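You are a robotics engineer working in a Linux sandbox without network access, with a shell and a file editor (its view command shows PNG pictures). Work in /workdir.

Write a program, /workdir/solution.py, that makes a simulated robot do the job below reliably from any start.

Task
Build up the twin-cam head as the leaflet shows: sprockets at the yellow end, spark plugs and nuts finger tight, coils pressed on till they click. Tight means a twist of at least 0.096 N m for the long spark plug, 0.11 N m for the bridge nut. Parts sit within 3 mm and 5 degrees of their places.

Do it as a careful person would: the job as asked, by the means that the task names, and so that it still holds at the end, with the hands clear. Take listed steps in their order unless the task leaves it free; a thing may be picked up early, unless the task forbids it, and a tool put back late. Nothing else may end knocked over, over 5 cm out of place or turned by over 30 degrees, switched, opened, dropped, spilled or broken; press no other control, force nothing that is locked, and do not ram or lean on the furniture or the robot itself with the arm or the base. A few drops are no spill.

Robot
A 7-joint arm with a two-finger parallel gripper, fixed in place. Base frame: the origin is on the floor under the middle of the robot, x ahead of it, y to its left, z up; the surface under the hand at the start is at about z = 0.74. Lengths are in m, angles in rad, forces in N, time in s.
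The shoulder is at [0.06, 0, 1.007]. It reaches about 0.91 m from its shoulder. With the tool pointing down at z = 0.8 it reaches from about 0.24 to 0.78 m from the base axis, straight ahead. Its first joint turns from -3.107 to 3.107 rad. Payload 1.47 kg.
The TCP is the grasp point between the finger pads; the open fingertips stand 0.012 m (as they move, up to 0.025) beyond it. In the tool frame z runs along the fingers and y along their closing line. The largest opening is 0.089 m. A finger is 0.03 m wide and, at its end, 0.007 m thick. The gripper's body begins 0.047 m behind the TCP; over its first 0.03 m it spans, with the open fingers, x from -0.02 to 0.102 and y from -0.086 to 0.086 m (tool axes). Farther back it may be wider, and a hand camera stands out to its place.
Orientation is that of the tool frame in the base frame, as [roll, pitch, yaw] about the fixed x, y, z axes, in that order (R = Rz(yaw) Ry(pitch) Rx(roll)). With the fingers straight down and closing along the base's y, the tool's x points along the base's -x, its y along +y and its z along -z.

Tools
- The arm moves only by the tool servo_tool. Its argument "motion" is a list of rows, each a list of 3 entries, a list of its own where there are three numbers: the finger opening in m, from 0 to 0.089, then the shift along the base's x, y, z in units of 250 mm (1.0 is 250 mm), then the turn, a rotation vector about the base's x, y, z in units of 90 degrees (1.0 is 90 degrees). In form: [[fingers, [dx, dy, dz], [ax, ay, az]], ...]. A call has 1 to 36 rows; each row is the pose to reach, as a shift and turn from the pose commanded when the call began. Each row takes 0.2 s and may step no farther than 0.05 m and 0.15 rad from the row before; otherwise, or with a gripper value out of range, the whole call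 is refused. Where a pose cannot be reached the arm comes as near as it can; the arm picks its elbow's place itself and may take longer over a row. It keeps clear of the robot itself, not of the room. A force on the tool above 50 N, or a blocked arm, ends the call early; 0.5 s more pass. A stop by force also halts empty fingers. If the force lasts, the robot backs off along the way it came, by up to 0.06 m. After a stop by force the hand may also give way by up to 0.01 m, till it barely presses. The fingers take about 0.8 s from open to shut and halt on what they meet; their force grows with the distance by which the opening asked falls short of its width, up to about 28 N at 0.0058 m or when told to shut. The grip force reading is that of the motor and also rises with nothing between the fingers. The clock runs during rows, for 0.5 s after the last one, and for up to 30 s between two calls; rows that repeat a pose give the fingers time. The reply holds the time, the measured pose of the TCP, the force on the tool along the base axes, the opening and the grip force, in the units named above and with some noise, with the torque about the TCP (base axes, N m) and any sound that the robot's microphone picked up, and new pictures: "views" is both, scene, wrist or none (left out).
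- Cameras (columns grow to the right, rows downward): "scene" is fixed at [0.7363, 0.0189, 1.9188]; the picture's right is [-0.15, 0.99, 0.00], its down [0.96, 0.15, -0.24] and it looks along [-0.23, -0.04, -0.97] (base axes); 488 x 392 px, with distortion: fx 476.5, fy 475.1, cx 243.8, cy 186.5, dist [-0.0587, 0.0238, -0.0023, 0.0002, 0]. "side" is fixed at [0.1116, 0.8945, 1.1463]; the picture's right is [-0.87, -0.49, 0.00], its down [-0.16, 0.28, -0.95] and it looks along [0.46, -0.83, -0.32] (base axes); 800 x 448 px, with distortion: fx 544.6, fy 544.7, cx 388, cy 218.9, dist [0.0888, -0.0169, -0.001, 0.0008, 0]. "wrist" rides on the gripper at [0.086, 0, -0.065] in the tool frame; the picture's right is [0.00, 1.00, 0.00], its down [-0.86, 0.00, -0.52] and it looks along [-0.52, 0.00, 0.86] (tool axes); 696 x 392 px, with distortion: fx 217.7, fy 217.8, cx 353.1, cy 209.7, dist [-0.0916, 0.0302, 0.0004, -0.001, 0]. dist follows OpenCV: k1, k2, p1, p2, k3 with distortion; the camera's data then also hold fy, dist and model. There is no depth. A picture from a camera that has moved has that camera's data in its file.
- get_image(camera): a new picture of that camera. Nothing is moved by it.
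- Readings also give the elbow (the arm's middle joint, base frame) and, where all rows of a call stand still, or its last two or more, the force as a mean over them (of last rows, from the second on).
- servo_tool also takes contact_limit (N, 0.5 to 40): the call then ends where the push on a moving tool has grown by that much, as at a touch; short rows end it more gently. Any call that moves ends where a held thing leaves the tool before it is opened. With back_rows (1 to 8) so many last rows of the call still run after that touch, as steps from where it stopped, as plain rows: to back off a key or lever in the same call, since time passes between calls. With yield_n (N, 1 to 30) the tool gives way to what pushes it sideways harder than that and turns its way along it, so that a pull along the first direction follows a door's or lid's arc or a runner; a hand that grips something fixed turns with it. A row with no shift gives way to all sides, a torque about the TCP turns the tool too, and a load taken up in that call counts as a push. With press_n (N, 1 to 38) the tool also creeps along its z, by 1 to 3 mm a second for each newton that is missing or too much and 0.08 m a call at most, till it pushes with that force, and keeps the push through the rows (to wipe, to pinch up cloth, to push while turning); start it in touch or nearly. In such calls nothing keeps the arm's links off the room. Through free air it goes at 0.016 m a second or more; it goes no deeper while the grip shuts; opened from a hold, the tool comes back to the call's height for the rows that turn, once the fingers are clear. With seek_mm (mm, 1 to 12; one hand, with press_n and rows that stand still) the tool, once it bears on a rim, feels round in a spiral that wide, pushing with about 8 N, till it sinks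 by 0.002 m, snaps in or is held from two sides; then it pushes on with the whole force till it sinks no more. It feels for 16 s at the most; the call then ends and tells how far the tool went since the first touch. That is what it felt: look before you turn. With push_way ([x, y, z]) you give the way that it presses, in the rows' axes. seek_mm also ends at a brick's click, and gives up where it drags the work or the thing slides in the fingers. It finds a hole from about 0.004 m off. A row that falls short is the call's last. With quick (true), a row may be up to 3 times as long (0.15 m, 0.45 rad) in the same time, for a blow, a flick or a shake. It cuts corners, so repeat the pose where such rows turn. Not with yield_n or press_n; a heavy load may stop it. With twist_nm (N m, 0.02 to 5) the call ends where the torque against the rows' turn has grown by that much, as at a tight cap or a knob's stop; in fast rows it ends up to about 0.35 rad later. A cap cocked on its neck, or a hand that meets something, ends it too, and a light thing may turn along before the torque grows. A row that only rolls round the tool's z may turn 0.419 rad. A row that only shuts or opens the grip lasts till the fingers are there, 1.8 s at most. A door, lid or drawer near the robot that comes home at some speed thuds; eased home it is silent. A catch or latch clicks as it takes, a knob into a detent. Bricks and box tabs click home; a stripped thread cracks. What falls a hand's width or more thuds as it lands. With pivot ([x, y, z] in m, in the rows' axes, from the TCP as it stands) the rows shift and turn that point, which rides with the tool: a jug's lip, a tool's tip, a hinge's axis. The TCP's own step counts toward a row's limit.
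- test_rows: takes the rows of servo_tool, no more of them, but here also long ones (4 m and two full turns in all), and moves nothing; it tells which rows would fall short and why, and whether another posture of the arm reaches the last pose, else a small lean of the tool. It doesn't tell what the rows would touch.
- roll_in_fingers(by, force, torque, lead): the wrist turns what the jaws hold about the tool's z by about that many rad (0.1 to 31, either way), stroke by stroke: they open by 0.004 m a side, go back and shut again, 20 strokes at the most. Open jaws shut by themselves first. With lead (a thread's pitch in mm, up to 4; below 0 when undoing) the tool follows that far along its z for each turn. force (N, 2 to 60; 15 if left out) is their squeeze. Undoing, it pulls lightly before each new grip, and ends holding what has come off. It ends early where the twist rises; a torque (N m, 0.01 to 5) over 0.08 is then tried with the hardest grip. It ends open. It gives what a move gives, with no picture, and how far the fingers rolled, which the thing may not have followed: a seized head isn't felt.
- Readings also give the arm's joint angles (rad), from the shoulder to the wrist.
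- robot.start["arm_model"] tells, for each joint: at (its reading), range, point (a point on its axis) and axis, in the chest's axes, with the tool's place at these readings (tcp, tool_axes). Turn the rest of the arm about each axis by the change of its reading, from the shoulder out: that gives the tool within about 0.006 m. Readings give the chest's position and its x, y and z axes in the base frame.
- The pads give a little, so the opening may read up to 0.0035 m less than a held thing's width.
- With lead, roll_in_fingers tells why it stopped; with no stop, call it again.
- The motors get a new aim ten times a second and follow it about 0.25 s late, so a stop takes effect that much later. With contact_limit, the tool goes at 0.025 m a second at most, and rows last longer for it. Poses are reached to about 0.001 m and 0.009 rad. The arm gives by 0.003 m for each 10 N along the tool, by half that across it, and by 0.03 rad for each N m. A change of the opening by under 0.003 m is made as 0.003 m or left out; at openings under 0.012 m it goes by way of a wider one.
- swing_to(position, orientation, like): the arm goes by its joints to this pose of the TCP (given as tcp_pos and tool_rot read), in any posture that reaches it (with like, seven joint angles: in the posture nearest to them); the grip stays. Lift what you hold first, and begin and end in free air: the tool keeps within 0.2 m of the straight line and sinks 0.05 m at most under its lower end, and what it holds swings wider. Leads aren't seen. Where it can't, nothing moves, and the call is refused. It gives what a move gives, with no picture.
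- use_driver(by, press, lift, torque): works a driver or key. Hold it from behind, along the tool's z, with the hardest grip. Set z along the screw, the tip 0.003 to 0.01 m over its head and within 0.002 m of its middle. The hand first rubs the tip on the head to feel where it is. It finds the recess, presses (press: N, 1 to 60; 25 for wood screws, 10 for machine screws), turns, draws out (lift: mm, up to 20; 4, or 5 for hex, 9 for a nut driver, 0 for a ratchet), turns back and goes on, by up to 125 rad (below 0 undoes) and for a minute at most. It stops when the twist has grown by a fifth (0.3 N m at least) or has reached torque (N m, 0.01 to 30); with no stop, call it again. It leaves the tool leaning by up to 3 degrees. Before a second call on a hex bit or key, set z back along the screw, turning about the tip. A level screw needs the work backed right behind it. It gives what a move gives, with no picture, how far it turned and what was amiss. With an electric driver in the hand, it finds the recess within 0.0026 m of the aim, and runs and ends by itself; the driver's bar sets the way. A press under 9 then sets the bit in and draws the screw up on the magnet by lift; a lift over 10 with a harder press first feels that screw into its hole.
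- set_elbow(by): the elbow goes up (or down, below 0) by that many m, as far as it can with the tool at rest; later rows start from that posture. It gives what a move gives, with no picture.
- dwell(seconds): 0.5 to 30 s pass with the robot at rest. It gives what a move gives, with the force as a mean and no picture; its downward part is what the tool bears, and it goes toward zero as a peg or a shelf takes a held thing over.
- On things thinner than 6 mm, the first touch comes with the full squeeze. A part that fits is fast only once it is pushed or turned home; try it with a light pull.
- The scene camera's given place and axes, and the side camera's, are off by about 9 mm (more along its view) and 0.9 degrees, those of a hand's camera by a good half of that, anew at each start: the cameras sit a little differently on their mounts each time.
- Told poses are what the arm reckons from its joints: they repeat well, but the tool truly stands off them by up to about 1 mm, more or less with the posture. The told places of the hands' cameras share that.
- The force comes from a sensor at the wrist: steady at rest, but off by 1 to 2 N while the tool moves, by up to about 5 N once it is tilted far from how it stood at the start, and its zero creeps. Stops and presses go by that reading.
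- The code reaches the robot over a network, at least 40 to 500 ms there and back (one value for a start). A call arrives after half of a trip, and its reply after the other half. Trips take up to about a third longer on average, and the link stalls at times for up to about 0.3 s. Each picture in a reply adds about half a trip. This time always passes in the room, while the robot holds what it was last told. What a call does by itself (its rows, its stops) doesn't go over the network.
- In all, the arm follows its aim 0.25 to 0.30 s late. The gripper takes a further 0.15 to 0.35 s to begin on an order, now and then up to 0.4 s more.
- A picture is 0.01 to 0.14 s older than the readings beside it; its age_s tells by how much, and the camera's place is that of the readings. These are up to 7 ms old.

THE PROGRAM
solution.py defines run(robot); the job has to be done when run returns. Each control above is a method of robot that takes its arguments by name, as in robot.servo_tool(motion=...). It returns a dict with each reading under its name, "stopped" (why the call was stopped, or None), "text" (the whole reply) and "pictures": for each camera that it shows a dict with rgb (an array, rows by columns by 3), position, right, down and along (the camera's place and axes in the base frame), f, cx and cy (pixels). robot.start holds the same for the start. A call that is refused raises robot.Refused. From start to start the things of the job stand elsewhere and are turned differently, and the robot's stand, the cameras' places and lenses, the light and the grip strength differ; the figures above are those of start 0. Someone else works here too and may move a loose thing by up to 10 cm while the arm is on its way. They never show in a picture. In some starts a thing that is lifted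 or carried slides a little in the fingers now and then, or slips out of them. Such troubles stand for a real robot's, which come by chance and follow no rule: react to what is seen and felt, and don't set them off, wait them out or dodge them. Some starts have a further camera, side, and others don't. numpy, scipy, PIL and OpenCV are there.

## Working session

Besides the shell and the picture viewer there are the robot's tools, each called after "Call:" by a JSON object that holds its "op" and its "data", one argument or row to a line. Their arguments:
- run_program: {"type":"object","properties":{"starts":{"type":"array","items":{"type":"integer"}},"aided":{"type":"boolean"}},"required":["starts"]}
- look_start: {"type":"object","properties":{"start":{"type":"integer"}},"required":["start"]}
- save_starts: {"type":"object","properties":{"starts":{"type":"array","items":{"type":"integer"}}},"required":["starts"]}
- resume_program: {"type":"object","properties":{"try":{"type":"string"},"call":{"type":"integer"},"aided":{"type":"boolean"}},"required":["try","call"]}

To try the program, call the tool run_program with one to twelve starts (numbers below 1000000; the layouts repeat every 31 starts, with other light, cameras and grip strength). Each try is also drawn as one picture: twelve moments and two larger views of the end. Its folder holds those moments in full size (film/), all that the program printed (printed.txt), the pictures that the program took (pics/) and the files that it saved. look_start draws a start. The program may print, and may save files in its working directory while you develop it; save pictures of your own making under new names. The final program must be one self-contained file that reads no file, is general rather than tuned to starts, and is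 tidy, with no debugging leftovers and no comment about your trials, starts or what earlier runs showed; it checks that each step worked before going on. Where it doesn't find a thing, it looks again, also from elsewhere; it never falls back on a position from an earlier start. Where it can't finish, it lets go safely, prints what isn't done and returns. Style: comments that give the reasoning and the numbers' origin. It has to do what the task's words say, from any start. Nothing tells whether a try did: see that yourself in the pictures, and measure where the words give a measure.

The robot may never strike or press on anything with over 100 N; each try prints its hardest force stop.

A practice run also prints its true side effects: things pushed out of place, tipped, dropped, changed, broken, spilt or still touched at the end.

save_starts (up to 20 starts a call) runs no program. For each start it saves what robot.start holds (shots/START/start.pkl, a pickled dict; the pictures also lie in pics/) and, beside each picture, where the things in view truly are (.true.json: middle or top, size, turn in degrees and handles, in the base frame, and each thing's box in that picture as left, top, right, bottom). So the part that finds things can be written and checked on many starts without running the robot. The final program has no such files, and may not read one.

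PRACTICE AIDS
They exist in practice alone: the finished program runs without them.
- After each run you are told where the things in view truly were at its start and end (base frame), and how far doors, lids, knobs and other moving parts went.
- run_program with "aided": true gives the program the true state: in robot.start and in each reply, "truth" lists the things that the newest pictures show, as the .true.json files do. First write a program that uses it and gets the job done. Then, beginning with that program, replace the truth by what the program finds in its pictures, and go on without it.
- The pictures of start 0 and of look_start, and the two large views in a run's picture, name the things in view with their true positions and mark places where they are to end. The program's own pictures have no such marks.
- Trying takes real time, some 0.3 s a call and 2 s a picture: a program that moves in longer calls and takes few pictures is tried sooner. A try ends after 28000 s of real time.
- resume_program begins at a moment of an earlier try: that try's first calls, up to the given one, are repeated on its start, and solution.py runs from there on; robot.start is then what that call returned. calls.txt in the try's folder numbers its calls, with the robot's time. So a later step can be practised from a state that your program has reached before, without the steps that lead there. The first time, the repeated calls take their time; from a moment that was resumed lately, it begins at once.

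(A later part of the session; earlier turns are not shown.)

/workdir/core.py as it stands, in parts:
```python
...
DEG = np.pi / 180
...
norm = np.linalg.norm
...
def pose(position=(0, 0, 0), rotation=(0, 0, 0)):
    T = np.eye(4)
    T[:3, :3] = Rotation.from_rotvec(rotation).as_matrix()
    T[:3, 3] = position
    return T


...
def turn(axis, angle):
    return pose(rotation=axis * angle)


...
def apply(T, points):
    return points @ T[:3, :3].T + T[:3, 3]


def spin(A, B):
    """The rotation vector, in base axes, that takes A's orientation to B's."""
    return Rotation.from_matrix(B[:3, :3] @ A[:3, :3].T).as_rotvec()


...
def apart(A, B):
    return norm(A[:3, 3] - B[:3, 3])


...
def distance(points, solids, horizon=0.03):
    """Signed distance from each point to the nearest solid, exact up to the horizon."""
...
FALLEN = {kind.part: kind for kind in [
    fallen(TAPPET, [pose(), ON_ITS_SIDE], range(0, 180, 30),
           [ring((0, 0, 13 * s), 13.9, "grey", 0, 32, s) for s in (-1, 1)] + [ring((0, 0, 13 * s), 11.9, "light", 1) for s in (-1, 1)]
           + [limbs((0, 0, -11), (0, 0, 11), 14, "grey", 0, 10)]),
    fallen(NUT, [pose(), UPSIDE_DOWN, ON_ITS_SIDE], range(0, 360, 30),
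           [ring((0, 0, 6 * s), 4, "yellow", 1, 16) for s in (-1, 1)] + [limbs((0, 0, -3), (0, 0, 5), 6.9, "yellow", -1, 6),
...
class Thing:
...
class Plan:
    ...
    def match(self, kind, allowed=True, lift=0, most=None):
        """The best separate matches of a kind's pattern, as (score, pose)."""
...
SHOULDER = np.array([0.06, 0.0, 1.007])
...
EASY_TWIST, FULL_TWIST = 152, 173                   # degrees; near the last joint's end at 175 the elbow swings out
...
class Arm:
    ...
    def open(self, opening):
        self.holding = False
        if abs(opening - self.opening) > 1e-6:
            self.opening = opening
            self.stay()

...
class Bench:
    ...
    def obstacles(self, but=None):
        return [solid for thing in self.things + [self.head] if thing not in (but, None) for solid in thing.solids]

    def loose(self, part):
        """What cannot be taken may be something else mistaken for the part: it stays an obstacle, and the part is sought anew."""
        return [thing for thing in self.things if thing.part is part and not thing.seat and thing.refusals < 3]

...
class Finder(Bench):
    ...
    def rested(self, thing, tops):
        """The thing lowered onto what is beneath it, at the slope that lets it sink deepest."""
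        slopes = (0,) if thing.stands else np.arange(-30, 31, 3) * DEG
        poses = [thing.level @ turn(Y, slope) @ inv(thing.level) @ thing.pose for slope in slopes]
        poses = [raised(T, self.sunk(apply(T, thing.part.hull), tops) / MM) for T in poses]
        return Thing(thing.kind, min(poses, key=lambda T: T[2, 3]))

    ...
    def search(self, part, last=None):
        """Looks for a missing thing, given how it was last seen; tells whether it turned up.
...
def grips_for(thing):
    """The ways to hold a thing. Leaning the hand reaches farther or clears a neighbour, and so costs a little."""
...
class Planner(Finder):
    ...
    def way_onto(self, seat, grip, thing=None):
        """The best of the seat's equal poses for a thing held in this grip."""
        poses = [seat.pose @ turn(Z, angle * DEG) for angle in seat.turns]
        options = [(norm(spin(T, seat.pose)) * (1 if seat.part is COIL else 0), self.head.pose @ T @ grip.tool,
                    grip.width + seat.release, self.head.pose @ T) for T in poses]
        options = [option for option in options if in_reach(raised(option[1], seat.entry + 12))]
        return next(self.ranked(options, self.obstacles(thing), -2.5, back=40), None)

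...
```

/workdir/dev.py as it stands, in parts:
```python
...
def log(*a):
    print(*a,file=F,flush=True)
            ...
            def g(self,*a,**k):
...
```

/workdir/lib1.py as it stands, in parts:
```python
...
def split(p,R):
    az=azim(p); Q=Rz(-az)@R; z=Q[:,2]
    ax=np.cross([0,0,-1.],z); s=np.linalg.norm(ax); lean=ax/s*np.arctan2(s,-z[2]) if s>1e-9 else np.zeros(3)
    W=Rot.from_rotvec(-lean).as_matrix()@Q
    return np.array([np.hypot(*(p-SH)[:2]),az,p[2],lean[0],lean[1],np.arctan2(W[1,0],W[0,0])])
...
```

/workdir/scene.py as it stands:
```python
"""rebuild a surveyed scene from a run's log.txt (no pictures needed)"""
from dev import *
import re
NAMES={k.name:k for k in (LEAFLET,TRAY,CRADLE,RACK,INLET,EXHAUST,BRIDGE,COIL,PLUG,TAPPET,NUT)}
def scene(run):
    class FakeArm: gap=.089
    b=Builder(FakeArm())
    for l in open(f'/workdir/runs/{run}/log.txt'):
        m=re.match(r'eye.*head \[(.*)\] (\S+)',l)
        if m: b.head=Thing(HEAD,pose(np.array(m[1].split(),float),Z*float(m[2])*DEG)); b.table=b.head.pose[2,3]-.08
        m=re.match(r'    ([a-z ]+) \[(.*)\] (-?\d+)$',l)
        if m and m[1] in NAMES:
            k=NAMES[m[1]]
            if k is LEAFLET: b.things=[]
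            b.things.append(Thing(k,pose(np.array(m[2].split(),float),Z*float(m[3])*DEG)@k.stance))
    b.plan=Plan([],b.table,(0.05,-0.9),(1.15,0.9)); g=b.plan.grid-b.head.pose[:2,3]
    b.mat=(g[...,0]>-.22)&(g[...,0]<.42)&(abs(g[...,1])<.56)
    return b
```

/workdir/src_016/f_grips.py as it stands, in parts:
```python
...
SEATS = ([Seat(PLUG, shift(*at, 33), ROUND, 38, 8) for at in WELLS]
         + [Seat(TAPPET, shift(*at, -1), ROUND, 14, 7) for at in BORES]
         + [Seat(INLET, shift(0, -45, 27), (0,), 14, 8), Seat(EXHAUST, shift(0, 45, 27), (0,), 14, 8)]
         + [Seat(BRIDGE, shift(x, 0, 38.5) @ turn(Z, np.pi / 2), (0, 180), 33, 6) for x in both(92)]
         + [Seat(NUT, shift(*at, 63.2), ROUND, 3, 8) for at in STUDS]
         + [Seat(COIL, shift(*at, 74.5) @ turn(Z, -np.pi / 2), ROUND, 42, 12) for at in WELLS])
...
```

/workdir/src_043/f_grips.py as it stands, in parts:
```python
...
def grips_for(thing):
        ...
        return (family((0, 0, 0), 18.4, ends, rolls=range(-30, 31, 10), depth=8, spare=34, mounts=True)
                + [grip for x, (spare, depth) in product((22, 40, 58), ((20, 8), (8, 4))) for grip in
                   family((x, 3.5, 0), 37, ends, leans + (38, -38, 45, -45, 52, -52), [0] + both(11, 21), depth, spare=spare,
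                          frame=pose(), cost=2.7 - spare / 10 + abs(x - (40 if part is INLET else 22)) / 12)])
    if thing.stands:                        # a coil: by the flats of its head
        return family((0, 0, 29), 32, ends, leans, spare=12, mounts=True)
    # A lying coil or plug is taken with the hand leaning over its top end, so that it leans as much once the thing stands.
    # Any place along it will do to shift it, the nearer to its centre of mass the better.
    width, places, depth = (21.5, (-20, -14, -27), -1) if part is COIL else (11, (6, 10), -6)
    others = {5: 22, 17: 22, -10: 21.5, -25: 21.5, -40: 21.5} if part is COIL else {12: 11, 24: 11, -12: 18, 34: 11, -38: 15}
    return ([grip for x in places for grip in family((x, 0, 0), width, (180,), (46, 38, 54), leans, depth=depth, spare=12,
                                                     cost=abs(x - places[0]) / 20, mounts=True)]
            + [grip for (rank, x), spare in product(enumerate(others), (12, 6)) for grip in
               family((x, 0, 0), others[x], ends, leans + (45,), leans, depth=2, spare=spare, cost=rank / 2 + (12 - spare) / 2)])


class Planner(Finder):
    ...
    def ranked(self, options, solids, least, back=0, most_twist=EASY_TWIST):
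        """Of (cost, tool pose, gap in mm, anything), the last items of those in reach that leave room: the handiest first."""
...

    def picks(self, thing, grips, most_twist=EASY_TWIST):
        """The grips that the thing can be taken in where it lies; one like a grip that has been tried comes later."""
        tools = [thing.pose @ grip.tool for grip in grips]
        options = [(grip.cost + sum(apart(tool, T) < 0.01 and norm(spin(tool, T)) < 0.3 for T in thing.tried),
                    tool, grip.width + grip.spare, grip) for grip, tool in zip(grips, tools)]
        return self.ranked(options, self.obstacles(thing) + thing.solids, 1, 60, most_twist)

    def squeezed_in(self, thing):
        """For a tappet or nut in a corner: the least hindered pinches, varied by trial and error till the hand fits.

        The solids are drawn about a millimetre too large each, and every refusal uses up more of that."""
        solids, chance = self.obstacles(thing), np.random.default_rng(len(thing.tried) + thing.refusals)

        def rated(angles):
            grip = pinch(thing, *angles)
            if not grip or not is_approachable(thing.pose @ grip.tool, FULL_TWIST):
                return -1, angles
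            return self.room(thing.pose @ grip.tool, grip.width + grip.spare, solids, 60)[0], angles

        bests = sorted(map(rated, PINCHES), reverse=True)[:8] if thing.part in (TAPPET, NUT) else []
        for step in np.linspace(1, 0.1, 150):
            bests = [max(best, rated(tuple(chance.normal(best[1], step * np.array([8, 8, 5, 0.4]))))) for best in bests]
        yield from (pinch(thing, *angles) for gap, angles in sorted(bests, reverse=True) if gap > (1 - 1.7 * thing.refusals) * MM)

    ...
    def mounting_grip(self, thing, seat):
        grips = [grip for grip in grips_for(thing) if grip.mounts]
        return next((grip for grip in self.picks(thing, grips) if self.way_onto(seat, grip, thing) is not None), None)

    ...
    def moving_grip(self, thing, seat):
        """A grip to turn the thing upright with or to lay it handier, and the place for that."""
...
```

```bash
cd /workdir && grep -h -B1 "^   screw" runs/043_*/log.txt | grep stroke | sed 's/.*\(T \[.*\] g [0-9.]*\|Tz [-0-9.]* g [0-9.]*\).*/\1/' | sed 's/T \[.*, \(.*\)\]/free \1/' | tr '\n' ';'; echo; grep -n -B22 -A14 "TROUBLE examine stopped" runs/043_start104/log.txt | cut -c1-190
```

```text
Tz 0.04 g 0.0164;Tz 0.01 g 0.0164;free 0.16 g 0.0131;free 0.16 g 0.0131;free 0.17 g 0.0131;free 0.26 g 0.0137;Tz 0.06 g 0.0165;Tz 0.06 g 0.0165;free 0.19 g 0.0135;free 0.21 g 0.0132;free 0.04 g 0.0147;free 0.25 g 0.0132;Tz 0.02 g 0.0163;Tz 0.03 g 0.0163;free 0.19 g 0.0132;free 0.21 g 0.0132;free 0.05 g 0.0149;free 0.18 g 0.0137;Tz 0.02 g 0.0164;Tz 0.03 g 0.0164;free 0.21 g 0.0133;free 0.16 g 0.0133;free 0.13 g 0.0143;free -0.01 g 0.0143;Tz 0.05 g 0.0164;Tz 0.01 g 0.0164;free 0.17 g 0.0132;free 0.18 g 0.0132;free 0.05 g 0.0147;free -0.05 g 0.0145;Tz 0.02 g 0.0165;Tz 0.05 g 0.0165;free 0.22 g 0.0132;free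 0.22 g 0.0132;free 0.12 g 0.0149;free 0.2 g 0.0135;Tz 0.13 g 0.0163;Tz 0.0 g 0.0163;free 0.11 g 0.0132;free 0.12 g 0.0132;free 0.15 g 0.0149;free 0.2 g 0.0137;Tz 0.17 g 0.0165;Tz 0.07 g 0.0165;free 0.28 g 0.0135;free 0.18 g 0.0132;free 0.11 g 0.0147;free -0.07 g 0.0135;
659-  look 182 locate 2027 [ 0.3814 -0.3566  0.8372] q [-0.88  0.1   0.02  2.63 -0.11 -0.13  0.09]
660->> examine F_COIL [ 0.4079 -0.3864  0.7576] z[0.98 0.21 0.05] x[-0.21  0.96  0.17] 2027
661-  look 183 examine 2031 [ 0.4081 -0.341   0.8266] q [-0.38  0.17 -0.32  2.39 -1.16  0.42  0.96]
662-  look 184 examine 2040 [ 0.389  -0.35    0.8294] q [-1.12  0.13  0.22  2.46 -1.33  0.16  2.52]
663-  look 185 examine 2050 [ 0.3813 -0.3925  0.8359] q [-0.73  0.25 -0.25  2.19  0.63  0.65 -0.51]
664-  fit 366 examine coil [182, 183, 184, 185] [ 0.4084 -0.3863  0.7548] d [ 0.9 -0.4 -0.7] [ 0.2 -0.6 -0.6] share 0.84
665-  fit 367 examine coil [182, 183, 184, 185] [ 0.4089 -0.386   0.7548] d [ 1.5 -0.1 -0.7] [ 2.  -9.5 -1.4] share 0.43
666-  fit 368 examine coil [182, 183, 184, 185] [ 0.4084 -0.3863  0.7548] d [ 1.4  0.1 -2.1] [ 0.8 -3.5 -0.6] share 0.83
667-  fit 370 examine coil [182, 183, 184, 185] [ 0.4083 -0.3863  0.7549] d [ 0.4  0.1 -2.7] [ 0.2 -0.8 -0.1] share 0.85
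668-   found F_COIL [ 0.4083 -0.3863  0.7549] z[0.98 0.21 0.07] x[-0.21  0.96  0.17] 0.85
669->> take F_COIL [ 0.4083 -0.3863  0.7549] z[0.98 0.21 0.07] x[-0.21  0.96  0.17] hand[ 0.07  0.01 -1.  ] twist -59 mounts False 2050
670-  look 186 take 2059 [ 0.4076 -0.3866  0.8381] q [-0.68  0.31 -0.18  2.05  0.17  0.75 -1.18]
671-  fit 371 take coil [186] [ 0.4102 -0.3858  0.7555] d [1.9 0.6 0.6] [-0.3  1.4  0.2] share 0.88
672-  fit 372 take coil [182, 183, 184, 185, 186] [ 0.4083 -0.3863  0.7547] d [-0.   0.  -0.1] [-0.   0.1  0.1] share 0.85
673-   shut  [ 0.4121 -0.3851  0.7773] gap 0.0219 F [0.1, 0.3, 0.0] T [0.0, -0.01, -0.01]  ['mean force: [0.04, 0.27, 0.12]']
674-  look 187 take 2070 [ 0.4118 -0.3861  0.7941] q [-0.69  0.41 -0.16  2.06  0.2   0.66 -1.2 ]
675-   grip [187] kept 0.94 best 0.94 gap 0.0219 
676->> put_down [ 0.425 -0.451  0.758] z[0.91 0.41 0.05] 2070
677-  look 188 carry 2074 [ 0.4281 -0.4493  0.7927] q [-0.78  0.58 -0.13  1.78  0.17  0.78 -1.44]
678-  look 189 locate 2085 [ 0.3997 -0.4191  0.8371] q [-0.69  0.26 -0.1   2.39  0.61 -0.06 -0.51]
679->> examine F_COIL [ 0.425  -0.4507  0.7576] z[0.91 0.41 0.05] x[-0.41  0.9   0.17] 2085
680-  stop move 2088 [0.4408, -0.3903, 0.8142] F [0.0, 0.2, 0.1] Tz 0.03 g 0.0885 stopped in row 9: the arm was blocked (hand on something outside); the commanded pose is now the measured on
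681:!! TROUBLE examine stopped in row 9: the arm was blocked (hand on something outside); the commanded pose is now the measured one 2088
682->> free_hand  2088
683-  look 190 locate 2099 [ 0.4001 -0.4194  0.8372] q [-0.87  0.25 -0.01  2.42  0.05 -0.07 -0.04]
684->> examine F_COIL [ 0.425  -0.4507  0.7576] z[0.91 0.41 0.05] x[-0.41  0.9   0.17] 2099
685-  look 191 examine 2103 [ 0.4456 -0.3845  0.8038] q [ 0.67  1.3  -1.21  2.15  0.35  0.4   1.2 ]
686-  look 192 examine 2114 [ 0.4076 -0.4153  0.8292] q [-0.87  0.27 -0.07  2.3  -0.93  0.13  2.15]
687-  look 193 examine 2118 [ 0.4182 -0.453   0.8401] q [-1.46  0.55  0.61  1.82 -0.31  0.83  0.19]
688-  fit 386 examine coil [190, 191, 192, 193] [ 0.425  -0.4507  0.7543] d [ 0.5  0.1 -1.3] [ 0.1 -0.2 -0.4] share 0.89
689-  fit 387 examine coil [190, 191, 192, 193] [ 0.4254 -0.4503  0.7543] d [ 0.9  0.5 -1.2] [ 4.2 -9.3 -1.1] share 0.47
690-  fit 388 examine coil [190, 191, 192, 193] [ 0.425  -0.4506  0.7543] d [ 1.   0.1 -2.7] [ 1.3 -2.9 -0.5] share 0.89
691-  fit 390 examine coil [190, 191, 192, 193] [ 0.4251 -0.4506  0.7543] d [ 0.1  0.1 -3.3] [ 0.1 -0.1  0. ] share 0.89
692-   found F_COIL [ 0.4251 -0.4506  0.7543] z[0.91 0.41 0.05] x[-0.41  0.9   0.17] 0.89
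693->> take F_COIL [ 0.4251 -0.4506  0.7543] z[0.91 0.41 0.05] x[-0.41  0.9   0.17] hand[-0.52 -0.23 -0.82] twist 107 mounts True 2118
694-  look 194 take 2127 [ 0.4518 -0.4388  0.8243] q [-0.69  0.8   0.06  1.34 -0.57  1.38  2.31]
695-  fit 391 take coil [194] [ 0.4251 -0.4507  0.755 ] d [ 0.  -0.1  0.8] [-0.5  1.   0.2] share 0.96
```

```bash
cd /workdir && grep -n -B14 -A10 "passed its limit" runs/043_start107/log.txt | cut -c1-250; echo; awk '/>> fill 19/,0' runs/043_start111/log.txt | grep -v "  look" | cut -c1-210 | head -60
```

```text
484-  fit 366 look_over head [173] [0.6189 0.0494 0.8204] d [-0.7 -0.1 -0.1] [ 0.   0.  -0.1] share 0.88
485-  look 174 confirm 1315 [ 0.5802 -0.0029  0.9399] q [-0.03 -0.04  0.1   2.34 -1.01  0.5   0.7 ]
486-  fit 367 confirm bridge [173, 174] [ 0.6198 -0.0422  0.8592] d [-0.7  0.1  0.2] [ 0.   0.  -0.2] share 0.82
487-   real 49 rss 436
488->> fill 14 nut 1315
489-  look 175 locate 1324 [0.5221 0.3251 0.8271] q [ 0.59  0.33  0.01  2.33 -0.09 -0.05  0.08]
490-  fit 368 locate nut [175] [0.5551 0.3458 0.7464] d [-0.1 -1.  -0.1] [0. 0. 0.] share 0.9
491->> take NUT [0.5551 0.3458 0.7464] z[0. 0. 1.] x[1. 0. 0.] hand[ 0. -0. -1.] twist 5 mounts True 1324
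492-  look 176 take 1329 [0.5546 0.3461 0.83  ] q [ 0.62  0.59 -0.01  1.62  0.    0.92  0.09]
493-  fit 369 take nut [176] [0.5556 0.3461 0.7464] d [ 0.5  0.3 -0.1] [0. 0. 0.] share 0.88
494-  fit 370 take nut [175, 176] [0.5555 0.346  0.7463] d [ 0.3  0.2 -0.2] [0. 0. 0.] share 0.81
495-   shut  [0.5547 0.3452 0.7706] gap 0.0148 F [1.6, 0.3, -1.0] T [-0.04, 0.25, 0.01]  ['mean force: [1.53, 0.28, -0.99]']
496-  look 177 take 1339 [0.5559 0.3464 0.7844] q [ 0.61  0.67 -0.    1.63  0.    0.84  0.09]
497-  look 178 carry 1344 [0.5514 0.1416 0.9209] q [ 0.4   0.18 -0.13  1.95  0.03  1.01 -0.  ]
498:  stop feel 1347 [0.5542, 0.1425, 0.9086] F [4.0, 1.1, -3.3] Tz -0.05 g 0.0133 stopped in row 5: the force on the tool passed its limit at 50 N (the readings are from after the stop); the commanded pose is now the measured one ['stops so far: 1, 
499-   insert  [0.5499 0.1377 0.9078] gap 0.0203 F [1.3, 0.4, -1.1] T [-0.06, 0.21, 0.02]  ['mean force: [1.4, 0.24, -0.93]', 'stops so far: 1, the hardest at 50 N']
500-   stroke 1359 [0.5502, 0.1417, 0.9063] F [-6.2, -1.5, 1.7] T [-0.13, 0.36, 0.03] g 0.0133 q7 2.595
501-   stroke 1368 [0.5513, 0.143, 0.9049] F [-2.0, -0.5, -1.0] T [-0.01, 0.31, 0.03] g 0.0133 q7 2.602
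502-   stroke 1375 [0.5517, 0.1435, 0.9043] F [-1.2, 0.9, -0.6] T [-0.03, 0.31, 0.02] g 0.0133 q7 2.604
503-   stroke 1383 [0.5515, 0.143, 0.9033] F [-3.6, -0.4, 0.6] T [-0.04, 0.35, 0.03] g 0.0133 q7 2.601
504-   stroke 1392 [0.551, 0.1426, 0.9019] F [-2.7, -1.4, 0.6] T [-0.07, 0.37, 0.02] g 0.0133 q7 2.62
505-   stroke 1400 [0.5507, 0.1424, 0.9008] F [-2.3, -1.0, -0.9] T [-0.06, 0.37, 0.01] g 0.0133 q7 2.625
506-   stroke 1406 [0.549, 0.1413, 0.9005] F [-7.8, -3.3, 2.9] T [-0.12, 0.43, 0.02] g 0.0127 q7 0.11
507-   stroke 1409 [0.5527, 0.143, 0.9009] F [1.5, 0.4, -1.1] T [-0.05, 0.25, 0.0] g 0.0203 q7 -1.911
508-   stroke 1414 [0.5507, 0.1415, 0.9002] F [-4.2, -3.1, 0.5] T [-0.04, 0.35, 0.02] g 0.0127 q7 -0.735

>> fill 19 coil 1911
>> examine F_COIL [ 0.3347 -0.8242  0.7545] z[-0.49  0.87  0.05] x[-0.85 -0.49  0.18] 1919
  fit 320 examine coil [171, 172, 173, 174] [ 0.3299 -0.8194  0.754 ] d [-0.2  0.8 -1.5] [-0.5 -0.2 -1.1] share 0.94
  fit 321 examine coil [171, 172, 173, 174] [ 0.3298 -0.819   0.7537] d [-0.3  1.2 -1.8] [ 9.4  5.6 -0.6] share 0.46
  fit 322 examine coil [171, 172, 173, 174] [ 0.3299 -0.8194  0.754 ] d [-0.7  1.3 -2.9] [ 2.1  1.3 -1.6] share 0.94
  fit 324 examine coil [171, 172, 173, 174] [ 0.3299 -0.8194  0.7541] d [-4.7  4.8 -0.5] [-0.3 -0.2  0.6] share 0.91
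   found F_COIL [ 0.3299 -0.8194  0.7541] z[-0.5   0.87  0.05] x[-0.85 -0.5   0.17] 0.91
>> take F_COIL [ 0.3299 -0.8194  0.7541] z[-0.5   0.87  0.05] x[-0.85 -0.5   0.17] hand[ 0.39 -0.68 -0.62] twist -7 mounts True 1928
  fit 325 take coil [175] [ 0.3295 -0.8186  0.7558] d [-0.4  0.9  1.7] [-0.5 -0.3 -0.1] share 0.91
  fit 326 take coil [171, 172, 173, 174, 175] [ 0.3299 -0.8194  0.7539] d [-0.   0.  -0.1] [-0.5 -0.3  0. ] share 0.93
   shut  [ 0.3269 -0.8148  0.7684] gap 0.0307 F [1.1, -0.9, -0.9] T [-0.05, 0.02, -0.02]  ['mean force: [1.09, -0.89, -0.95]']
!! TROUBLE take the fingers shut to 31 mm on the coil 1952
>> free_hand  1952
>> examine F_COIL [ 0.3299 -0.8194  0.7539] z[-0.5   0.87  0.04] x[-0.85 -0.5   0.17] 1958
  fit 327 examine coil [176, 177, 178, 179] [ 0.3293 -0.8188  0.7537] d [-0.1  0.6 -1.8] [-0.8 -0.4 -1.4] share 0.93
  fit 328 examine coil [176, 177, 178, 179] [ 0.3291 -0.8185  0.7538] d [-0.3  0.9 -1.6] [ 8.9  5.4 -1. ] share 0.45
  fit 329 examine coil [176, 177, 178, 179] [ 0.3293 -0.8188  0.7537] d [-0.6  1.1 -3.2] [ 1.8  1.1 -1.9] share 0.93
  fit 331 examine coil [176, 177, 178, 179] [ 0.3293 -0.8188  0.7537] d [-0.6  0.6 -0.2] [-0.1 -0.1  0.1] share 0.91
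   found F_COIL [ 0.3293 -0.8188  0.7537] z[-0.5   0.87  0.03] x[-0.85 -0.5   0.17] 0.91
>> take F_COIL [ 0.3293 -0.8188  0.7537] z[-0.5   0.87  0.03] x[-0.85 -0.5   0.17] hand[ 0.39 -0.68 -0.62] twist -7 mounts True 1966
  fit 332 take coil [180] [ 0.3292 -0.8182  0.7548] d [-0.1  0.6  1.1] [-0.1 -0.  -0.1] share 0.91
  fit 333 take coil [176, 177, 178, 179, 180] [ 0.3293 -0.8187  0.7538] d [0.  0.1 0.1] [-0.2 -0.1 -0. ] share 0.91
   shut  [ 0.3255 -0.8135  0.7684] gap 0.0307 F [1.0, -1.1, -0.9] T [-0.04, 0.03, 0.01]  ['mean force: [0.93, -1.07, -0.89]']
!! TROUBLE take the fingers shut to 31 mm on the coil 1989
>> free_hand  1989
>> examine F_COIL [ 0.3293 -0.8187  0.7538] z[-0.5   0.87  0.03] x[-0.85 -0.5   0.17] 1995
  fit 334 examine coil [181, 182, 183, 184] [ 0.3289 -0.8182  0.7539] d [-0.4  0.5 -1.6] [-0.4 -0.2 -1. ] share 0.9
  fit 335 examine coil [181, 182, 183, 184] [ 0.3288 -0.8178  0.7542] d [-0.5  0.9 -1.3] [ 9.5  5.8 -0.5] share 0.46
  fit 336 examine coil [181, 182, 183, 184] [ 0.329  -0.8182  0.7539] d [-0.8  1.5 -3. ] [ 2.3  1.4 -1.5] share 0.91
  fit 338 examine coil [181, 182, 183, 184] [ 0.3289 -0.8182  0.754 ] d [-0.4  0.5  0.2] [0.9 0.5 0.5] share 0.88
   found F_COIL [ 0.3289 -0.8182  0.754 ] z[-0.51  0.86  0.05] x[-0.84 -0.51  0.17] 0.88
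>> take F_COIL [ 0.3289 -0.8182  0.754 ] z[-0.51  0.86  0.05] x[-0.84 -0.51  0.17] hand[ 0.4  -0.67 -0.63] twist -8 mounts True 2003
  fit 339 take coil [185] [ 0.3284 -0.8177  0.7551] d [-0.5  0.5  1.1] [-0.8 -0.5 -0.1] share 0.89
  fit 340 take coil [181, 182, 183, 184, 185] [ 0.3289 -0.8182  0.7539] d [-0.1  0.  -0. ] [-0.6 -0.3 -0. ] share 0.92
   shut  [ 0.3259 -0.8135  0.7702] gap 0.0307 F [0.8, -1.1, -1.0] T [-0.08, 0.01, 0.02]  ['mean force: [0.97, -1.05, -0.91]']
!! TROUBLE take the fingers shut to 31 mm on the coil 2026
>> free_hand  2026
>> examine F_COIL [ 0.3289 -0.8182  0.7539] z[-0.51  0.86  0.04] x[-0.85 -0.51  0.17] 2032
  fit 341 examine coil [186, 187, 188, 189] [ 0.3284 -0.8179  0.7539] d [-0.5  0.8 -1.6] [-0.6 -0.3 -1.5] share 0.91
  fit 342 examine coil [186, 187, 188, 189] [ 0.3282 -0.8175  0.7541] d [-0.6  1.2 -1.4] [ 8.7  5.5 -1.2] share 0.46
  fit 343 examine coil [186, 187, 188, 189] [ 0.3284 -0.8179  0.7539] d [-0.5  0.8 -3. ] [ 2.1  1.3 -1.6] share 0.91
  fit 345 examine coil [186, 187, 188, 189] [ 0.3284 -0.8179  0.7539] d [-0.5  0.4 -0. ] [0.3 0.2 0.4] share 0.91
   found F_COIL [ 0.3284 -0.8179  0.7539] z[-0.51  0.86  0.04] x[-0.84 -0.51  0.17] 0.91
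>> take F_COIL [ 0.3284 -0.8179  0.7539] z[-0.51  0.86  0.04] x[-0.84 -0.51  0.17] hand[ 0.4  -0.67 -0.62] twist -8 mounts True 2041
  fit 346 take coil [190] [ 0.328  -0.8172  0.7553] d [-0.4  0.6  1.3] [-0.3 -0.2 -0.2] share 0.91
  fit 347 take coil [186, 187, 188, 189, 190] [ 0.3284 -0.8178  0.7539] d [-0.  0. -0.] [-0.3 -0.2 -0.1] share 0.92
   shut  [ 0.3257 -0.8131  0.7685] gap 0.0307 F [1.0, -1.0, -0.9] T [-0.03, 0.03, -0.02]  ['mean force: [1.08, -1.01, -0.95]']
!! TROUBLE take the fingers shut to 31 mm on the coil 2064
>> free_hand  2064
>> examine F_COIL [ 0.3284 -0.8178  0.7539] z[-0.51  0.86  0.04] x[-0.84 -0.51  0.17] 2070
  fit 348 examine coil [191, 192, 193, 194] [ 0.3282 -0.817   0.7537] d [-0.1  0.8 -1.8] [-0.2 -0.  -1.6] share 0.91
  fit 349 examine coil [191, 192, 193, 194] [ 0.3279 -0.8164  0.7536] d [-0.5  1.4 -1.9] [ 7.8  4.8 -1.5] share 0.47
  fit 350 examine coil [191, 192, 193, 194] [ 0.3282 -0.817   0.7537] d [-0.6  1.3 -3.2] [ 2.4  1.5 -1.6] share 0.92
  fit 352 examine coil [191, 192, 193, 194] [ 0.3281 -0.8169  0.7537] d [-0.2  0.9 -0.2] [0.3 0.2 0. ] share 0.92
   found F_COIL [ 0.3281 -0.8169  0.7537] z[-0.51  0.86  0.04] x[-0.84 -0.51  0.17] 0.92
>> take F_COIL [ 0.3281 -0.8169  0.7537] z[-0.51  0.86  0.04] x[-0.84 -0.51  0.17] hand[ 0.4  -0.67 -0.62] twist -8 mounts True 2078
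  fit 353 take coil [195] [ 0.3278 -0.8163  0.7554] d [-0.3  0.6  1.7] [-0.4 -0.2 -0.1] share 0.9
  fit 354 take coil [191, 192, 193, 194, 195] [ 0.3281 -0.8168  0.7537] d [0. 0. 0.] [-0.3 -0.1 -0.1] share 0.92
   shut  [ 0.3256 -0.8124  0.7692] gap 0.0307 F [1.1, -0.6, -1.2] T [-0.1, 0.03, -0.06]  ['mean force: [1.01, -0.79, -1.07]']
!! TROUBLE take the fingers shut to 31 mm on the coil 2101
```

```bash
cd /workdir && awk '/>> fill 11/,/>> fill 12/' runs/043_start110/log.txt | cut -c1-210 | head -50; echo; grep -B12 -A16 "shut to 25" runs/043_start109/log.txt | grep -v "  look" | cut -c1-200; awk '/>> fill 19/,0' runs/043_start111/log.txt | grep  ">> take\|shut\|put_down" | cut -c1-210 | tail -5
```

```text
>> fill 11 exhaust camshaft 899
  look 84 locate 909 [ 0.7553 -0.3716  0.8976] q [-0.48  0.86 -0.02  1.19  0.02  0.55 -0.01]
  look 85 locate 913 [ 0.7803 -0.3295  0.874 ] q [-0.15  1.   -0.35  1.07 -0.3   0.66  0.19]
  look 86 locate 918 [ 0.7172 -0.3883  0.8643] q [-1.02  0.89  0.6   1.59  0.1   0.02 -0.13]
  fit 116 locate exhaust camshaft [84, 85, 86] [ 0.7932 -0.3924  0.7809] d [ 1.4 -3.4  3.5] [-5.7 -1.9 -0.6] share 0.26
>> examine EXHAUST [ 0.7918 -0.3889  0.7774] z[-0.  0.  1.] x[ 0.32 -0.95  0.  ] 918
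  look 87 examine 924 [ 0.7657 -0.3337  0.8654] q [ 0.    0.93 -0.57  1.46 -0.1   0.13  0.11]
  look 88 examine 928 [ 0.7296 -0.3954  0.8633] q [-0.98  0.92  0.57  1.5   0.14  0.06 -0.16]
   found F_EXHAUST [ 0.8063 -0.394   0.7627] z[0.05 0.14 0.99] x[ 0.3  -0.95  0.11] 0.78
!! TROUBLE bring there is no way to take the exhaust camshaft 928
>> free_hand  928
  look 89 locate 942 [ 0.7703 -0.3751  0.8825] q [-0.53  0.96  0.08  1.06 -0.09  0.59  0.04]
>> examine F_EXHAUST [ 0.8063 -0.394   0.7627] z[0.05 0.14 0.99] x[ 0.3  -0.95  0.11] 942
  look 90 examine 945 [ 0.7573 -0.3966  0.8811] q [-0.7   0.96  0.24  1.08  0.07  0.57 -0.05]
  look 91 examine 950 [ 0.7664 -0.3326  0.8647] q [-0.06  0.9  -0.5   1.44 -0.36  0.15  0.3 ]
  look 92 examine 955 [ 0.7304 -0.3946  0.8638] q [-1.03  0.95  0.62  1.51 -0.09  0.05  0.04]
   found F_EXHAUST [ 0.8063 -0.394   0.7626] z[0.01 0.12 0.99] x[ 0.3  -0.95  0.11] 0.77
>> take F_EXHAUST [ 0.8063 -0.394   0.7626] z[0.01 0.12 0.99] x[ 0.3  -0.95  0.11] hand[ 0.45 -0.59 -0.67] twist 42 mounts False 955
  look 93 take 966 [ 0.78   -0.3644  0.8185] q [ 0.01  1.17 -0.68  1.24  0.23  0.19  1.06]
  fit 171 take exhaust camshaft [93] [ 0.806  -0.3944  0.7621] d [-0.2 -0.3 -0.5] [-0.6  1.1 -0.3] share 0.77
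  fit 172 take exhaust camshaft [89, 90, 91, 92, 93] [ 0.8062 -0.3942  0.7624] d [-0.1 -0.1 -0.2] [-0.6  1.3 -0.2] share 0.77
   shut  [ 0.8067 -0.3991  0.778 ] gap 0.036 F [1.1, 0.7, -0.9] T [-0.13, 0.02, -0.13]  ['mean force: [0.71, 0.74, -0.77]']
  look 94 take 980 [ 0.8062 -0.3985  0.7935] q [-0.15  1.4  -0.68  0.82  0.21  0.37  1.1 ]
   grip [94] kept 0.81 best 0.82 gap 0.036 
>> put_down [ 0.751 -0.11   0.765] z[0.01 0.1  0.99] 980
  look 95 carry 987 [ 0.749  -0.1145  0.792 ] q [ 0.7   1.29 -1.05  1.4   0.23  0.7   1.88]
  look 96 locate 1006 [ 0.7116 -0.1031  0.8843] q [-0.14  0.44 -0.01  1.92 -0.    0.23  0.01]
>> examine F_EXHAUST [ 0.7514 -0.1095  0.7645] z[0.01 0.1  0.99] x[-0.12 -0.99  0.1 ] 1006
  look 97 examine 1010 [ 0.7346 -0.1464  0.8837] q [-0.47  0.71  0.22  1.38  0.29  0.89 -0.19]
  look 98 examine 1014 [ 0.7335 -0.0594  0.8793] q [ 0.19  0.6  -0.22  1.61 -0.5   0.69  0.34]
  look 99 examine 1019 [ 0.7069 -0.071   0.8771] q [ 0.53  0.57 -0.63  1.85 -0.49  0.43  1.7 ]
   found F_EXHAUST [ 0.7479 -0.1074  0.7633] z[-0.32  0.15  0.94] x[-0.14 -0.98  0.11] 0.76
>> take F_EXHAUST [ 0.7479 -0.1074  0.7633] z[-0.32  0.15  0.94] x[-0.14 -0.98  0.11] hand[-0.02 -0.11 -0.99] twist 89 mounts True 1019
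  look 100 take 1029 [ 0.749  -0.0996  0.8397] q [ 0.02  0.99 -0.27  0.95  0.12  1.23  1.55]
  fit 201 take exhaust camshaft [100] [ 0.7477 -0.1071  0.763 ] d [-0.1  0.3 -0.2] [ 0.4  2.9 -0.4] share 0.76
  fit 202 take exhaust camshaft [96, 97, 98, 99, 100] [ 0.7478 -0.1073  0.7634] d [-0.1  0.1  0.1] [ 0.   0.6 -0.1] share 0.75
   shut  [ 0.7479 -0.1058  0.7805] gap 0.0187 F [-1.2, 0.5, -0.5] T [0.04, 0.04, -0.04]  ['mean force: [-0.68, 0.22, -0.54]']
  look 101 take 1042 [ 0.7481 -0.1053  0.7946] q [ 0.02  1.05 -0.26  0.95  0.13  1.17  1.54]
   grip [101] kept 0.8 best 0.81 gap 0.0187 
  look 102 carry 1049 [ 0.6196 -0.0496  0.8872] q [ 0.08  0.69 -0.24  1.28  0.1   1.52  1.42]
   grip [102] kept 0.85 best 0.87 gap 0.0187 
  stop feel 1054 [0.6203, -0.05, 0.8641] F [-0.2, -0.4, -5.0] Tz -0.04 g 0.0187 stopped in row 9: the force on the tool changed by as much as was asked; the commanded pose now lies on the row's line, as far alo
   insert  [ 0.6203 -0.05    0.8644] gap 0.0264 F [-0.7, -0.4, -0.4] T [0.03, -0.1, -0.02]  ['mean force: [-0.65, -0.22, -1.8]']
  look 103 look_over 1065 [ 0.4843 -0.0415  0.9605] q [ 0.08 -0.45 -0.2   2.71 -0.22  0.34  0.16]
  fit 225 look_over head [103] [ 0.5688 -0.0504  0.8208] d [-0.5 -0.3 -0.1] [ 0.   0.  -0.3] share 0.81
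  look 104 confirm 1069 [ 0.6286 -0.0468  0.9607] q [ 0.15  0.31 -0.25  1.69  0.04  1.1  -0.03]
  fit 226 confirm exhaust camshaft [103, 104] [ 0.6142 -0.0497  0.8474] d [-0.4  0.2 -0.5] [0. 0. 0.] share 0.83
   real 167 rss 393
>> fill 12 bridge 1069

  fit 554 look_over head [261] [0.5196 0.0505 0.8204] d [-0.2 -0.  -0.1] [ 0.  0. -0.] share 0.91
   real 506 rss 437
>> fill 18 coil 2526
  fit 555 locate coil [262, 263, 264] [ 0.3531 -0.3317  0.754 ] d [ 0.1 -0.1  0.1] [-1.2  2.1  0.3] share 0.89
>> take COIL [ 0.3531 -0.3317  0.754 ] z[-0.86 -0.5   0.05] x[ 0.5  -0.85  0.17] hand[ 0.59  0.34 -0.73] twist -75 mounts True 2540
  fit 556 take coil [265] [ 0.3528 -0.3318  0.7529] d [-0.3 -0.1 -1.1] [ 1.3 -2.3 -0.1] share 0.91
  fit 557 take coil [262, 263, 264, 265] [ 0.353  -0.3317  0.754 ] d [-0.1 -0.  -0. ] [ 0.1 -0.1 -0. ] share 0.89
   shut  [ 0.3496 -0.3332  0.7723] gap 0.0251 F [0.8, -0.3, -0.8] T [0.04, 0.03, 0.07]  ['mean force: [0.87, -0.32, -0.74]']
!! TROUBLE take the fingers shut to 25 mm on the coil 2562
>> free_hand  2562
  stop move 2573 [0.3267, -0.3015, 0.8351] F [0.1, -0.2, -1.4] Tz 0.01 g 0.0888 None ["out of reach, approached as far as the arm can: row 1 (row 1: the arm can't take that pose from this posture; sho
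  fit 558 locate coil [266, 267, 268] [ 0.3528 -0.3314  0.7543] d [-0.2  0.3  0.3] [-0.2  0.3 -0. ] share 0.88
>> take COIL [ 0.3528 -0.3314  0.7543] z[-0.86 -0.5   0.06] x[ 0.5  -0.85  0.17] hand[ 0.59  0.34 -0.73] twist -75 mounts True 2586
  fit 559 take coil [269] [ 0.353  -0.3315  0.7526] d [ 0.2 -0.1 -1.7] [ 1.6 -2.7  0.3] share 0.89
  fit 560 take coil [266, 267, 268, 269] [ 0.3528 -0.3315  0.7542] d [ 0.  -0.1 -0.1] [ 0.2 -0.3  0.1] share 0.89
   shut  [ 0.3504 -0.3336  0.7732] gap 0.0219 F [0.7, 0.1, -0.3] T [0.02, -0.02, 0.05]  ['mean force: [0.64, 0.04, -0.57]']
   grip [270] kept 0.8 best 0.88 gap 0.0219 
   grip [271] kept 0.93 best 0.94 gap 0.0219 
  stop feel 2623 [0.5348, 0.0782, 0.899] F [1.3, -0.6, -0.4] Tz -0.04 g 0.0219 stopped in row 16: the force on the tool changed by as much as was asked; the commanded pose now lies on the row's line, 
>> take F_COIL [ 0.3281 -0.8169  0.7537] z[-0.51  0.86  0.04] x[-0.84 -0.51  0.17] hand[ 0.4  -0.67 -0.62] twist -8 mounts True 2078
   shut  [ 0.3256 -0.8124  0.7692] gap 0.0307 F [1.1, -0.6, -1.2] T [-0.1, 0.03, -0.06]  ['mean force: [1.01, -0.79, -1.07]']
!! TROUBLE take the fingers shut to 31 mm on the coil 2101
>> take F_COIL [ 0.3281 -0.8166  0.7539] z[-0.51  0.86  0.04] x[-0.84 -0.51  0.17] hand[ 0.4  -0.67 -0.62] twist -8 mounts True 2115
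   shut  [ 0.3276 -0.817   0.7693] gap 0.022 F [0.8, -1.1, -0.8] T [-0.03, 0.02, -0.01]  ['mean force: [0.83, -0.99, -0.93]']
```

```bash
cd /workdir && python3 - <<'E'
import glob,re,numpy as np,collections
c=collections.Counter()
A=lambda s: np.array(s.split(),float)
for f in sorted(glob.glob('runs/03[1-7]_*/log.txt')+glob.glob('runs/043_*/log.txt')):
    cur=None
    for l in open(f):
        m=re.match(r'>> take (F_)?COIL \[(.*?)\] z\[(.*?)\] x\[(.*?)\] hand\[(.*?)\].*mounts True',l)
        if m: cur=[A(m[2]),A(m[3]),A(m[5])]
        elif l.startswith('>> take'): cur=None
        m=re.match(r'  fit \d+ take coil \[.*?,.*?\] \[(.*?)\]',l)
        if m and cur: cur[0]=A(m[1])
        m=re.match(r'   shut  \[(.*?)\] gap (\S+)',l)
        if m and cur:
            tip=A(m[1])+.025*cur[2]; x=(tip-cur[0])@cur[1]*1000; p=np.degrees(np.arcsin(-cur[2]@cur[1]))
            c[(min((-14,-20,-27),key=lambda v:abs(v-x)),min((38,46,54),key=lambda v:abs(v-p)),round(float(m[2])*1000))]+=1; cur=None
for k in sorted(c): print(k,c[k])
E
cat > d36.py <<'E'
from scene import *
for run in ('043_start109','043_start110','043_start107','043_start111','043_start104'):
    b=scene(run); coils=b.loose(COIL)
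    for first in (18,19):
        b.things=[t for t in b.things if t.kind in (LEAFLET,TRAY,CRADLE,RACK)]+[Thing(s.part,b.head.pose@s.pose,s) for s in SEATS[:first]]
        th=Thing(COIL,pose((.45,-.4,.754))@turn(Y,-3*DEG)@turn(X,80*DEG)@COIL.stance)
        G=[g for g in grips_for(th) if g.mounts][::5]
        print(run,first,np.round(b.head.pose[:2,3],2),[int(b.way_onto(SEATS[first],g) is not None) for g in G])
E
python3 d36.py
```

```text
(-27, 38, 22) 3
(-27, 46, 22) 2
(-27, 54, 22) 1
(-20, 38, 22) 28
(-20, 46, 22) 42
(-20, 46, 23) 7
(-20, 54, 22) 1
(-14, 38, 22) 1
(-14, 46, 22) 2
(-14, 46, 25) 1
(-14, 46, 26) 2
(-14, 54, 31) 5
043_start109 18 [0.52 0.05] [1, 1, 1, 1, 1, 1, 1, 1, 1]
043_start109 19 [0.52 0.05] [1, 1, 1, 1, 1, 1, 1, 1, 1]
043_start110 18 [ 0.57 -0.05] [1, 1, 1, 1, 1, 1, 1, 1, 1]
043_start110 19 [ 0.57 -0.05] [1, 1, 1, 1, 1, 1, 1, 1, 1]
043_start107 18 [0.62 0.05] [1, 1, 1, 1, 1, 1, 1, 1, 1]
043_start107 19 [0.62 0.05] [1, 1, 1, 1, 1, 1, 1, 1, 1]
043_start111 18 [ 0.47 -0.3 ] [1, 1, 1, 1, 1, 1, 1, 0, 1]
043_start111 19 [ 0.47 -0.3 ] [1, 0, 1, 1, 1, 1, 1, 0, 1]
043_start104 18 [0.52 0.  ] [1, 1, 1, 1, 1, 1, 1, 1, 1]
043_start104 19 [0.52 0.  ] [1, 1, 1, 1, 1, 1, 1, 1, 1]
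```

```bash
cd /workdir && python3 - <<'E'
s=open('src/f_grips.py').read()
s=s.replace("(21.5, (-20, -14, -27), -1)","(21.5, (-21, -27), -1)")
old=s[s.index('    def picks('):s.index('    def squeezed_in')]
new='''    def picks(self, thing, grips, most_twist=EASY_TWIST):
        """The grips that the thing can be taken in where it lies; one that has failed comes later, and after twice no more."""
        options = []
        for grip in grips:
            tool = thing.pose @ grip.tool
            failures = sum(apart(tool, T) < 0.005 and norm(spin(tool, T)) < 0.3 for T in thing.tried)
            if failures < 2:
                options.append((grip.cost + failures, tool, grip.width + grip.spare, grip))
        return self.ranked(options, self.obstacles(thing) + thing.solids, 1, 60, most_twist)

'''
s=s.replace(old,new)
open('src/f_grips.py','w').write(s)
E
./build.sh; python3 - <<'E'
import glob,re,numpy as np
seen={}
for f in sorted(glob.glob('/workdir/runs/0[234]*/log.txt')):
    n=int(re.search(r'start(\d+)',f)[1])%31
    for l in open(f):
        m=re.match(r'    (exhaust camshaft|inlet camshaft) \[(.*)\] (-?\d+)$',l)
        if m: p=np.array(m[2].split(),float); seen[n,m[1][0]]=(round(float(np.hypot(p[0]-.06,p[1])),2),round(p[2]*1000)-740)
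print([(k,v) for k,v in sorted(seen.items()) if v[0]>.72])
E
cat > d37.py <<'E'
from scene import *
rng=np.random.default_rng(int(sys.argv[1]))
b=scene('043_start110'); first=11; done={s.part for s in SEATS[:first]}
base=[t for t in b.things if t.part not in done and t.part is not EXHAUST]+[Thing(s.part,b.head.pose@s.pose,s) for s in SEATS[:first]]
k=0
while k<25:
    b.things=list(base); sol=b.obstacles(); r=rng.uniform(.82,.9); a=rng.uniform(-36,-22)*DEG; yaw=rng.uniform(-180,180); roll=rng.uniform(-30,30)
    p=SHOULDER*(1,1,0)+(r*np.cos(a),r*np.sin(a),.77)
    th=b.rested(Thing(FALLEN[EXHAUST],pose(p,Z*(a+yaw*DEG))@turn(X,roll*DEG)),np.zeros(b.plan.shape,np.float32)); hull=apply(th.pose,EXHAUST.hull)
    if distance(hull,sol).min()<.02: continue
    k+=1; b.things.append(th); t=time.time(); seat=SEATS[first]
    res='mount' if b.mounting_grip(th,seat) else 'move' if b.moving_grip(th,seat)[0] else 'NONE'
    print(round(r,3),round(yaw),round(roll),res,len(list(islice(b.picks(th,grips_for(th),FULL_TWIST),20))),round(time.time()-t),flush=True)
E
(OMP_NUM_THREADS=1 timeout 500 python3 d37.py 1 > d37a.txt 2>&1 &) ; OMP_NUM_THREADS=1 timeout 500 python3 d37.py 2 > d37b.txt 2>&1; sleep 10; sort -n d37a.txt d37b.txt
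```

```text
[((1, 'e'), (0.75, 34)), ((5, 'e'), (0.77, 35)), ((8, 'e'), (0.82, 27)), ((10, 'e'), (0.77, 44)), ((14, 'e'), (0.84, 36)), ((17, 'e'), (0.83, 37)), ((18, 'e'), (0.75, 43)), ((19, 'e'), (0.73, 41)), ((20, 'e'), (0.8, 37))]
0.828 -43 14 move 14 2
0.829 160 -15 move 20 2
0.833 6 -23 NONE 0 1
0.841 -76 -24 NONE 0 1
0.841 113 -24 move 20 2
0.843 -67 5 NONE 0 1
0.845 -10 12 move 6 1
0.845 118 -5 move 20 2
0.848 141 17 move 12 2
0.852 -86 -5 NONE 0 1
0.855 -28 8 move 2 1
0.861 -128 27 move 20 2
0.861 -2 25 move 1 1
0.861 130 -4 move 20 2
0.862 -38 26 NONE 0 1
0.863 11 7 move 1 1
0.864 -5 27 NONE 0 1
0.864 91 2 NONE 0 1
0.865 105 6 NONE 0 1
0.867 -33 -18 NONE 0 1
0.868 -112 -27 NONE 0 1
0.87 41 25 NONE 0 1
0.871 -43 0 NONE 0 1
0.871 33 -14 NONE 0 1
0.872 132 8 NONE 0 1
0.873 97 -17 NONE 0 1
0.874 -85 -29 NONE 0 1
0.874 52 -6 NONE 0 1
0.879 -140 -18 NONE 0 1
0.879 38 -28 NONE 0 1
0.88 42 0 NONE 0 1
0.882 113 25 NONE 0 1
0.884 -126 -1 NONE 0 1
0.886 -80 -5 NONE 0 1
0.887 -103 8 NONE 0 1
0.887 117 -20 move 4 1
0.887 4 15 NONE 0 1
0.888 110 8 NONE 0 1
0.889 37 -13 NONE 0 1
0.891 -119 -21 NONE 0 1
0.891 119 0 NONE 0 1
0.892 -41 28 NONE 0 1
0.893 -159 -17 NONE 0 1
0.893 -6 10 NONE 0 1
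0.897 -39 -19 NONE 0 1
0.897 138 4 NONE 0 1
0.897 15 -13 NONE 0 1
0.897 68 3 NONE 0 1
0.898 -87 -5 NONE 0 1
0.9 -88 -26 NONE 0 1
```

```bash
cd /workdir && diff -r src src_043 | head -50; cmp solution.py wrapper.py && echo wrapper; grep -n "if part in CAMSHAFTS" -A8 src/f_grips.py | head -14; grep -n "" runs/043_start110/calls.txt | sed -n 380,384p | cut -c1-250
```

```text
diff -r src/f_grips.py src_043/f_grips.py
91c91
<     width, places, depth = (21.5, (-21, -27), -1) if part is COIL else (11, (6, 10), -6)
---
>     width, places, depth = (21.5, (-20, -14, -27), -1) if part is COIL else (11, (6, 10), -6)
126,132c126,129
<         """The grips that the thing can be taken in where it lies; one that has failed comes later, and after twice no more."""
<         options = []
<         for grip in grips:
<             tool = thing.pose @ grip.tool
<             failures = sum(apart(tool, T) < 0.005 and norm(spin(tool, T)) < 0.3 for T in thing.tried)
<             if failures < 2:
<                 options.append((grip.cost + failures, tool, grip.width + grip.spare, grip))
---
>         """The grips that the thing can be taken in where it lies; one like a grip that has been tried comes later."""
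>         tools = [thing.pose @ grip.tool for grip in grips]
>         options = [(grip.cost + sum(apart(tool, T) < 0.01 and norm(spin(tool, T)) < 0.3 for T in thing.tried),
>                     tool, grip.width + grip.spare, grip) for grip, tool in zip(grips, tools)]
wrapper
80:    if part in CAMSHAFTS:
81-        # By the shaft between the middle lobes, where the fingers just fit as long as they stand square to it.
82-        # Else they take it across the lobes, near its centre of mass, which lies toward the sprocket.
83-        return (family((0, 0, 0), 18.4, ends, rolls=range(-30, 31, 10), depth=8, spare=34, mounts=True)
84-                + [grip for x, (spare, depth) in product((22, 40, 58), ((20, 8), (8, 4))) for grip in
85-                   family((x, 3.5, 0), 37, ends, leans + (38, -38, 45, -45, 52, -52), [0] + both(11, 21), depth, spare=spare,
86-                          frame=pose(), cost=2.7 - spare / 10 + abs(x - (40 if part is INLET else 22)) / 12)])
87-    if thing.stands:                        # a coil: by the flats of its head
88-        return family((0, 0, 29), 32, ends, leans, spare=12, mounts=True)
--
171:        hinge = X if part in CAMSHAFTS else T[:3, :3] @ grip.tool[:3, 1]
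172-        slope = turn(Y, -SLOPES.get(part, 0) * DEG * (not thing.stands))
173-        angles = np.arange(-100, 101) * DEG if part not in (PLUG, COIL) else np.zeros(1)
174-        ups = Rotation.from_rotvec(np.outer(angles, hinge)).as_matrix() @ T[:3, :3]
380:380 987.2 s servo_tool
381:381 989.5 s servo_tool
382:382 991.1 s servo_tool
383:383 993.3 s servo_tool
384:384 996.0 s servo_tool
```

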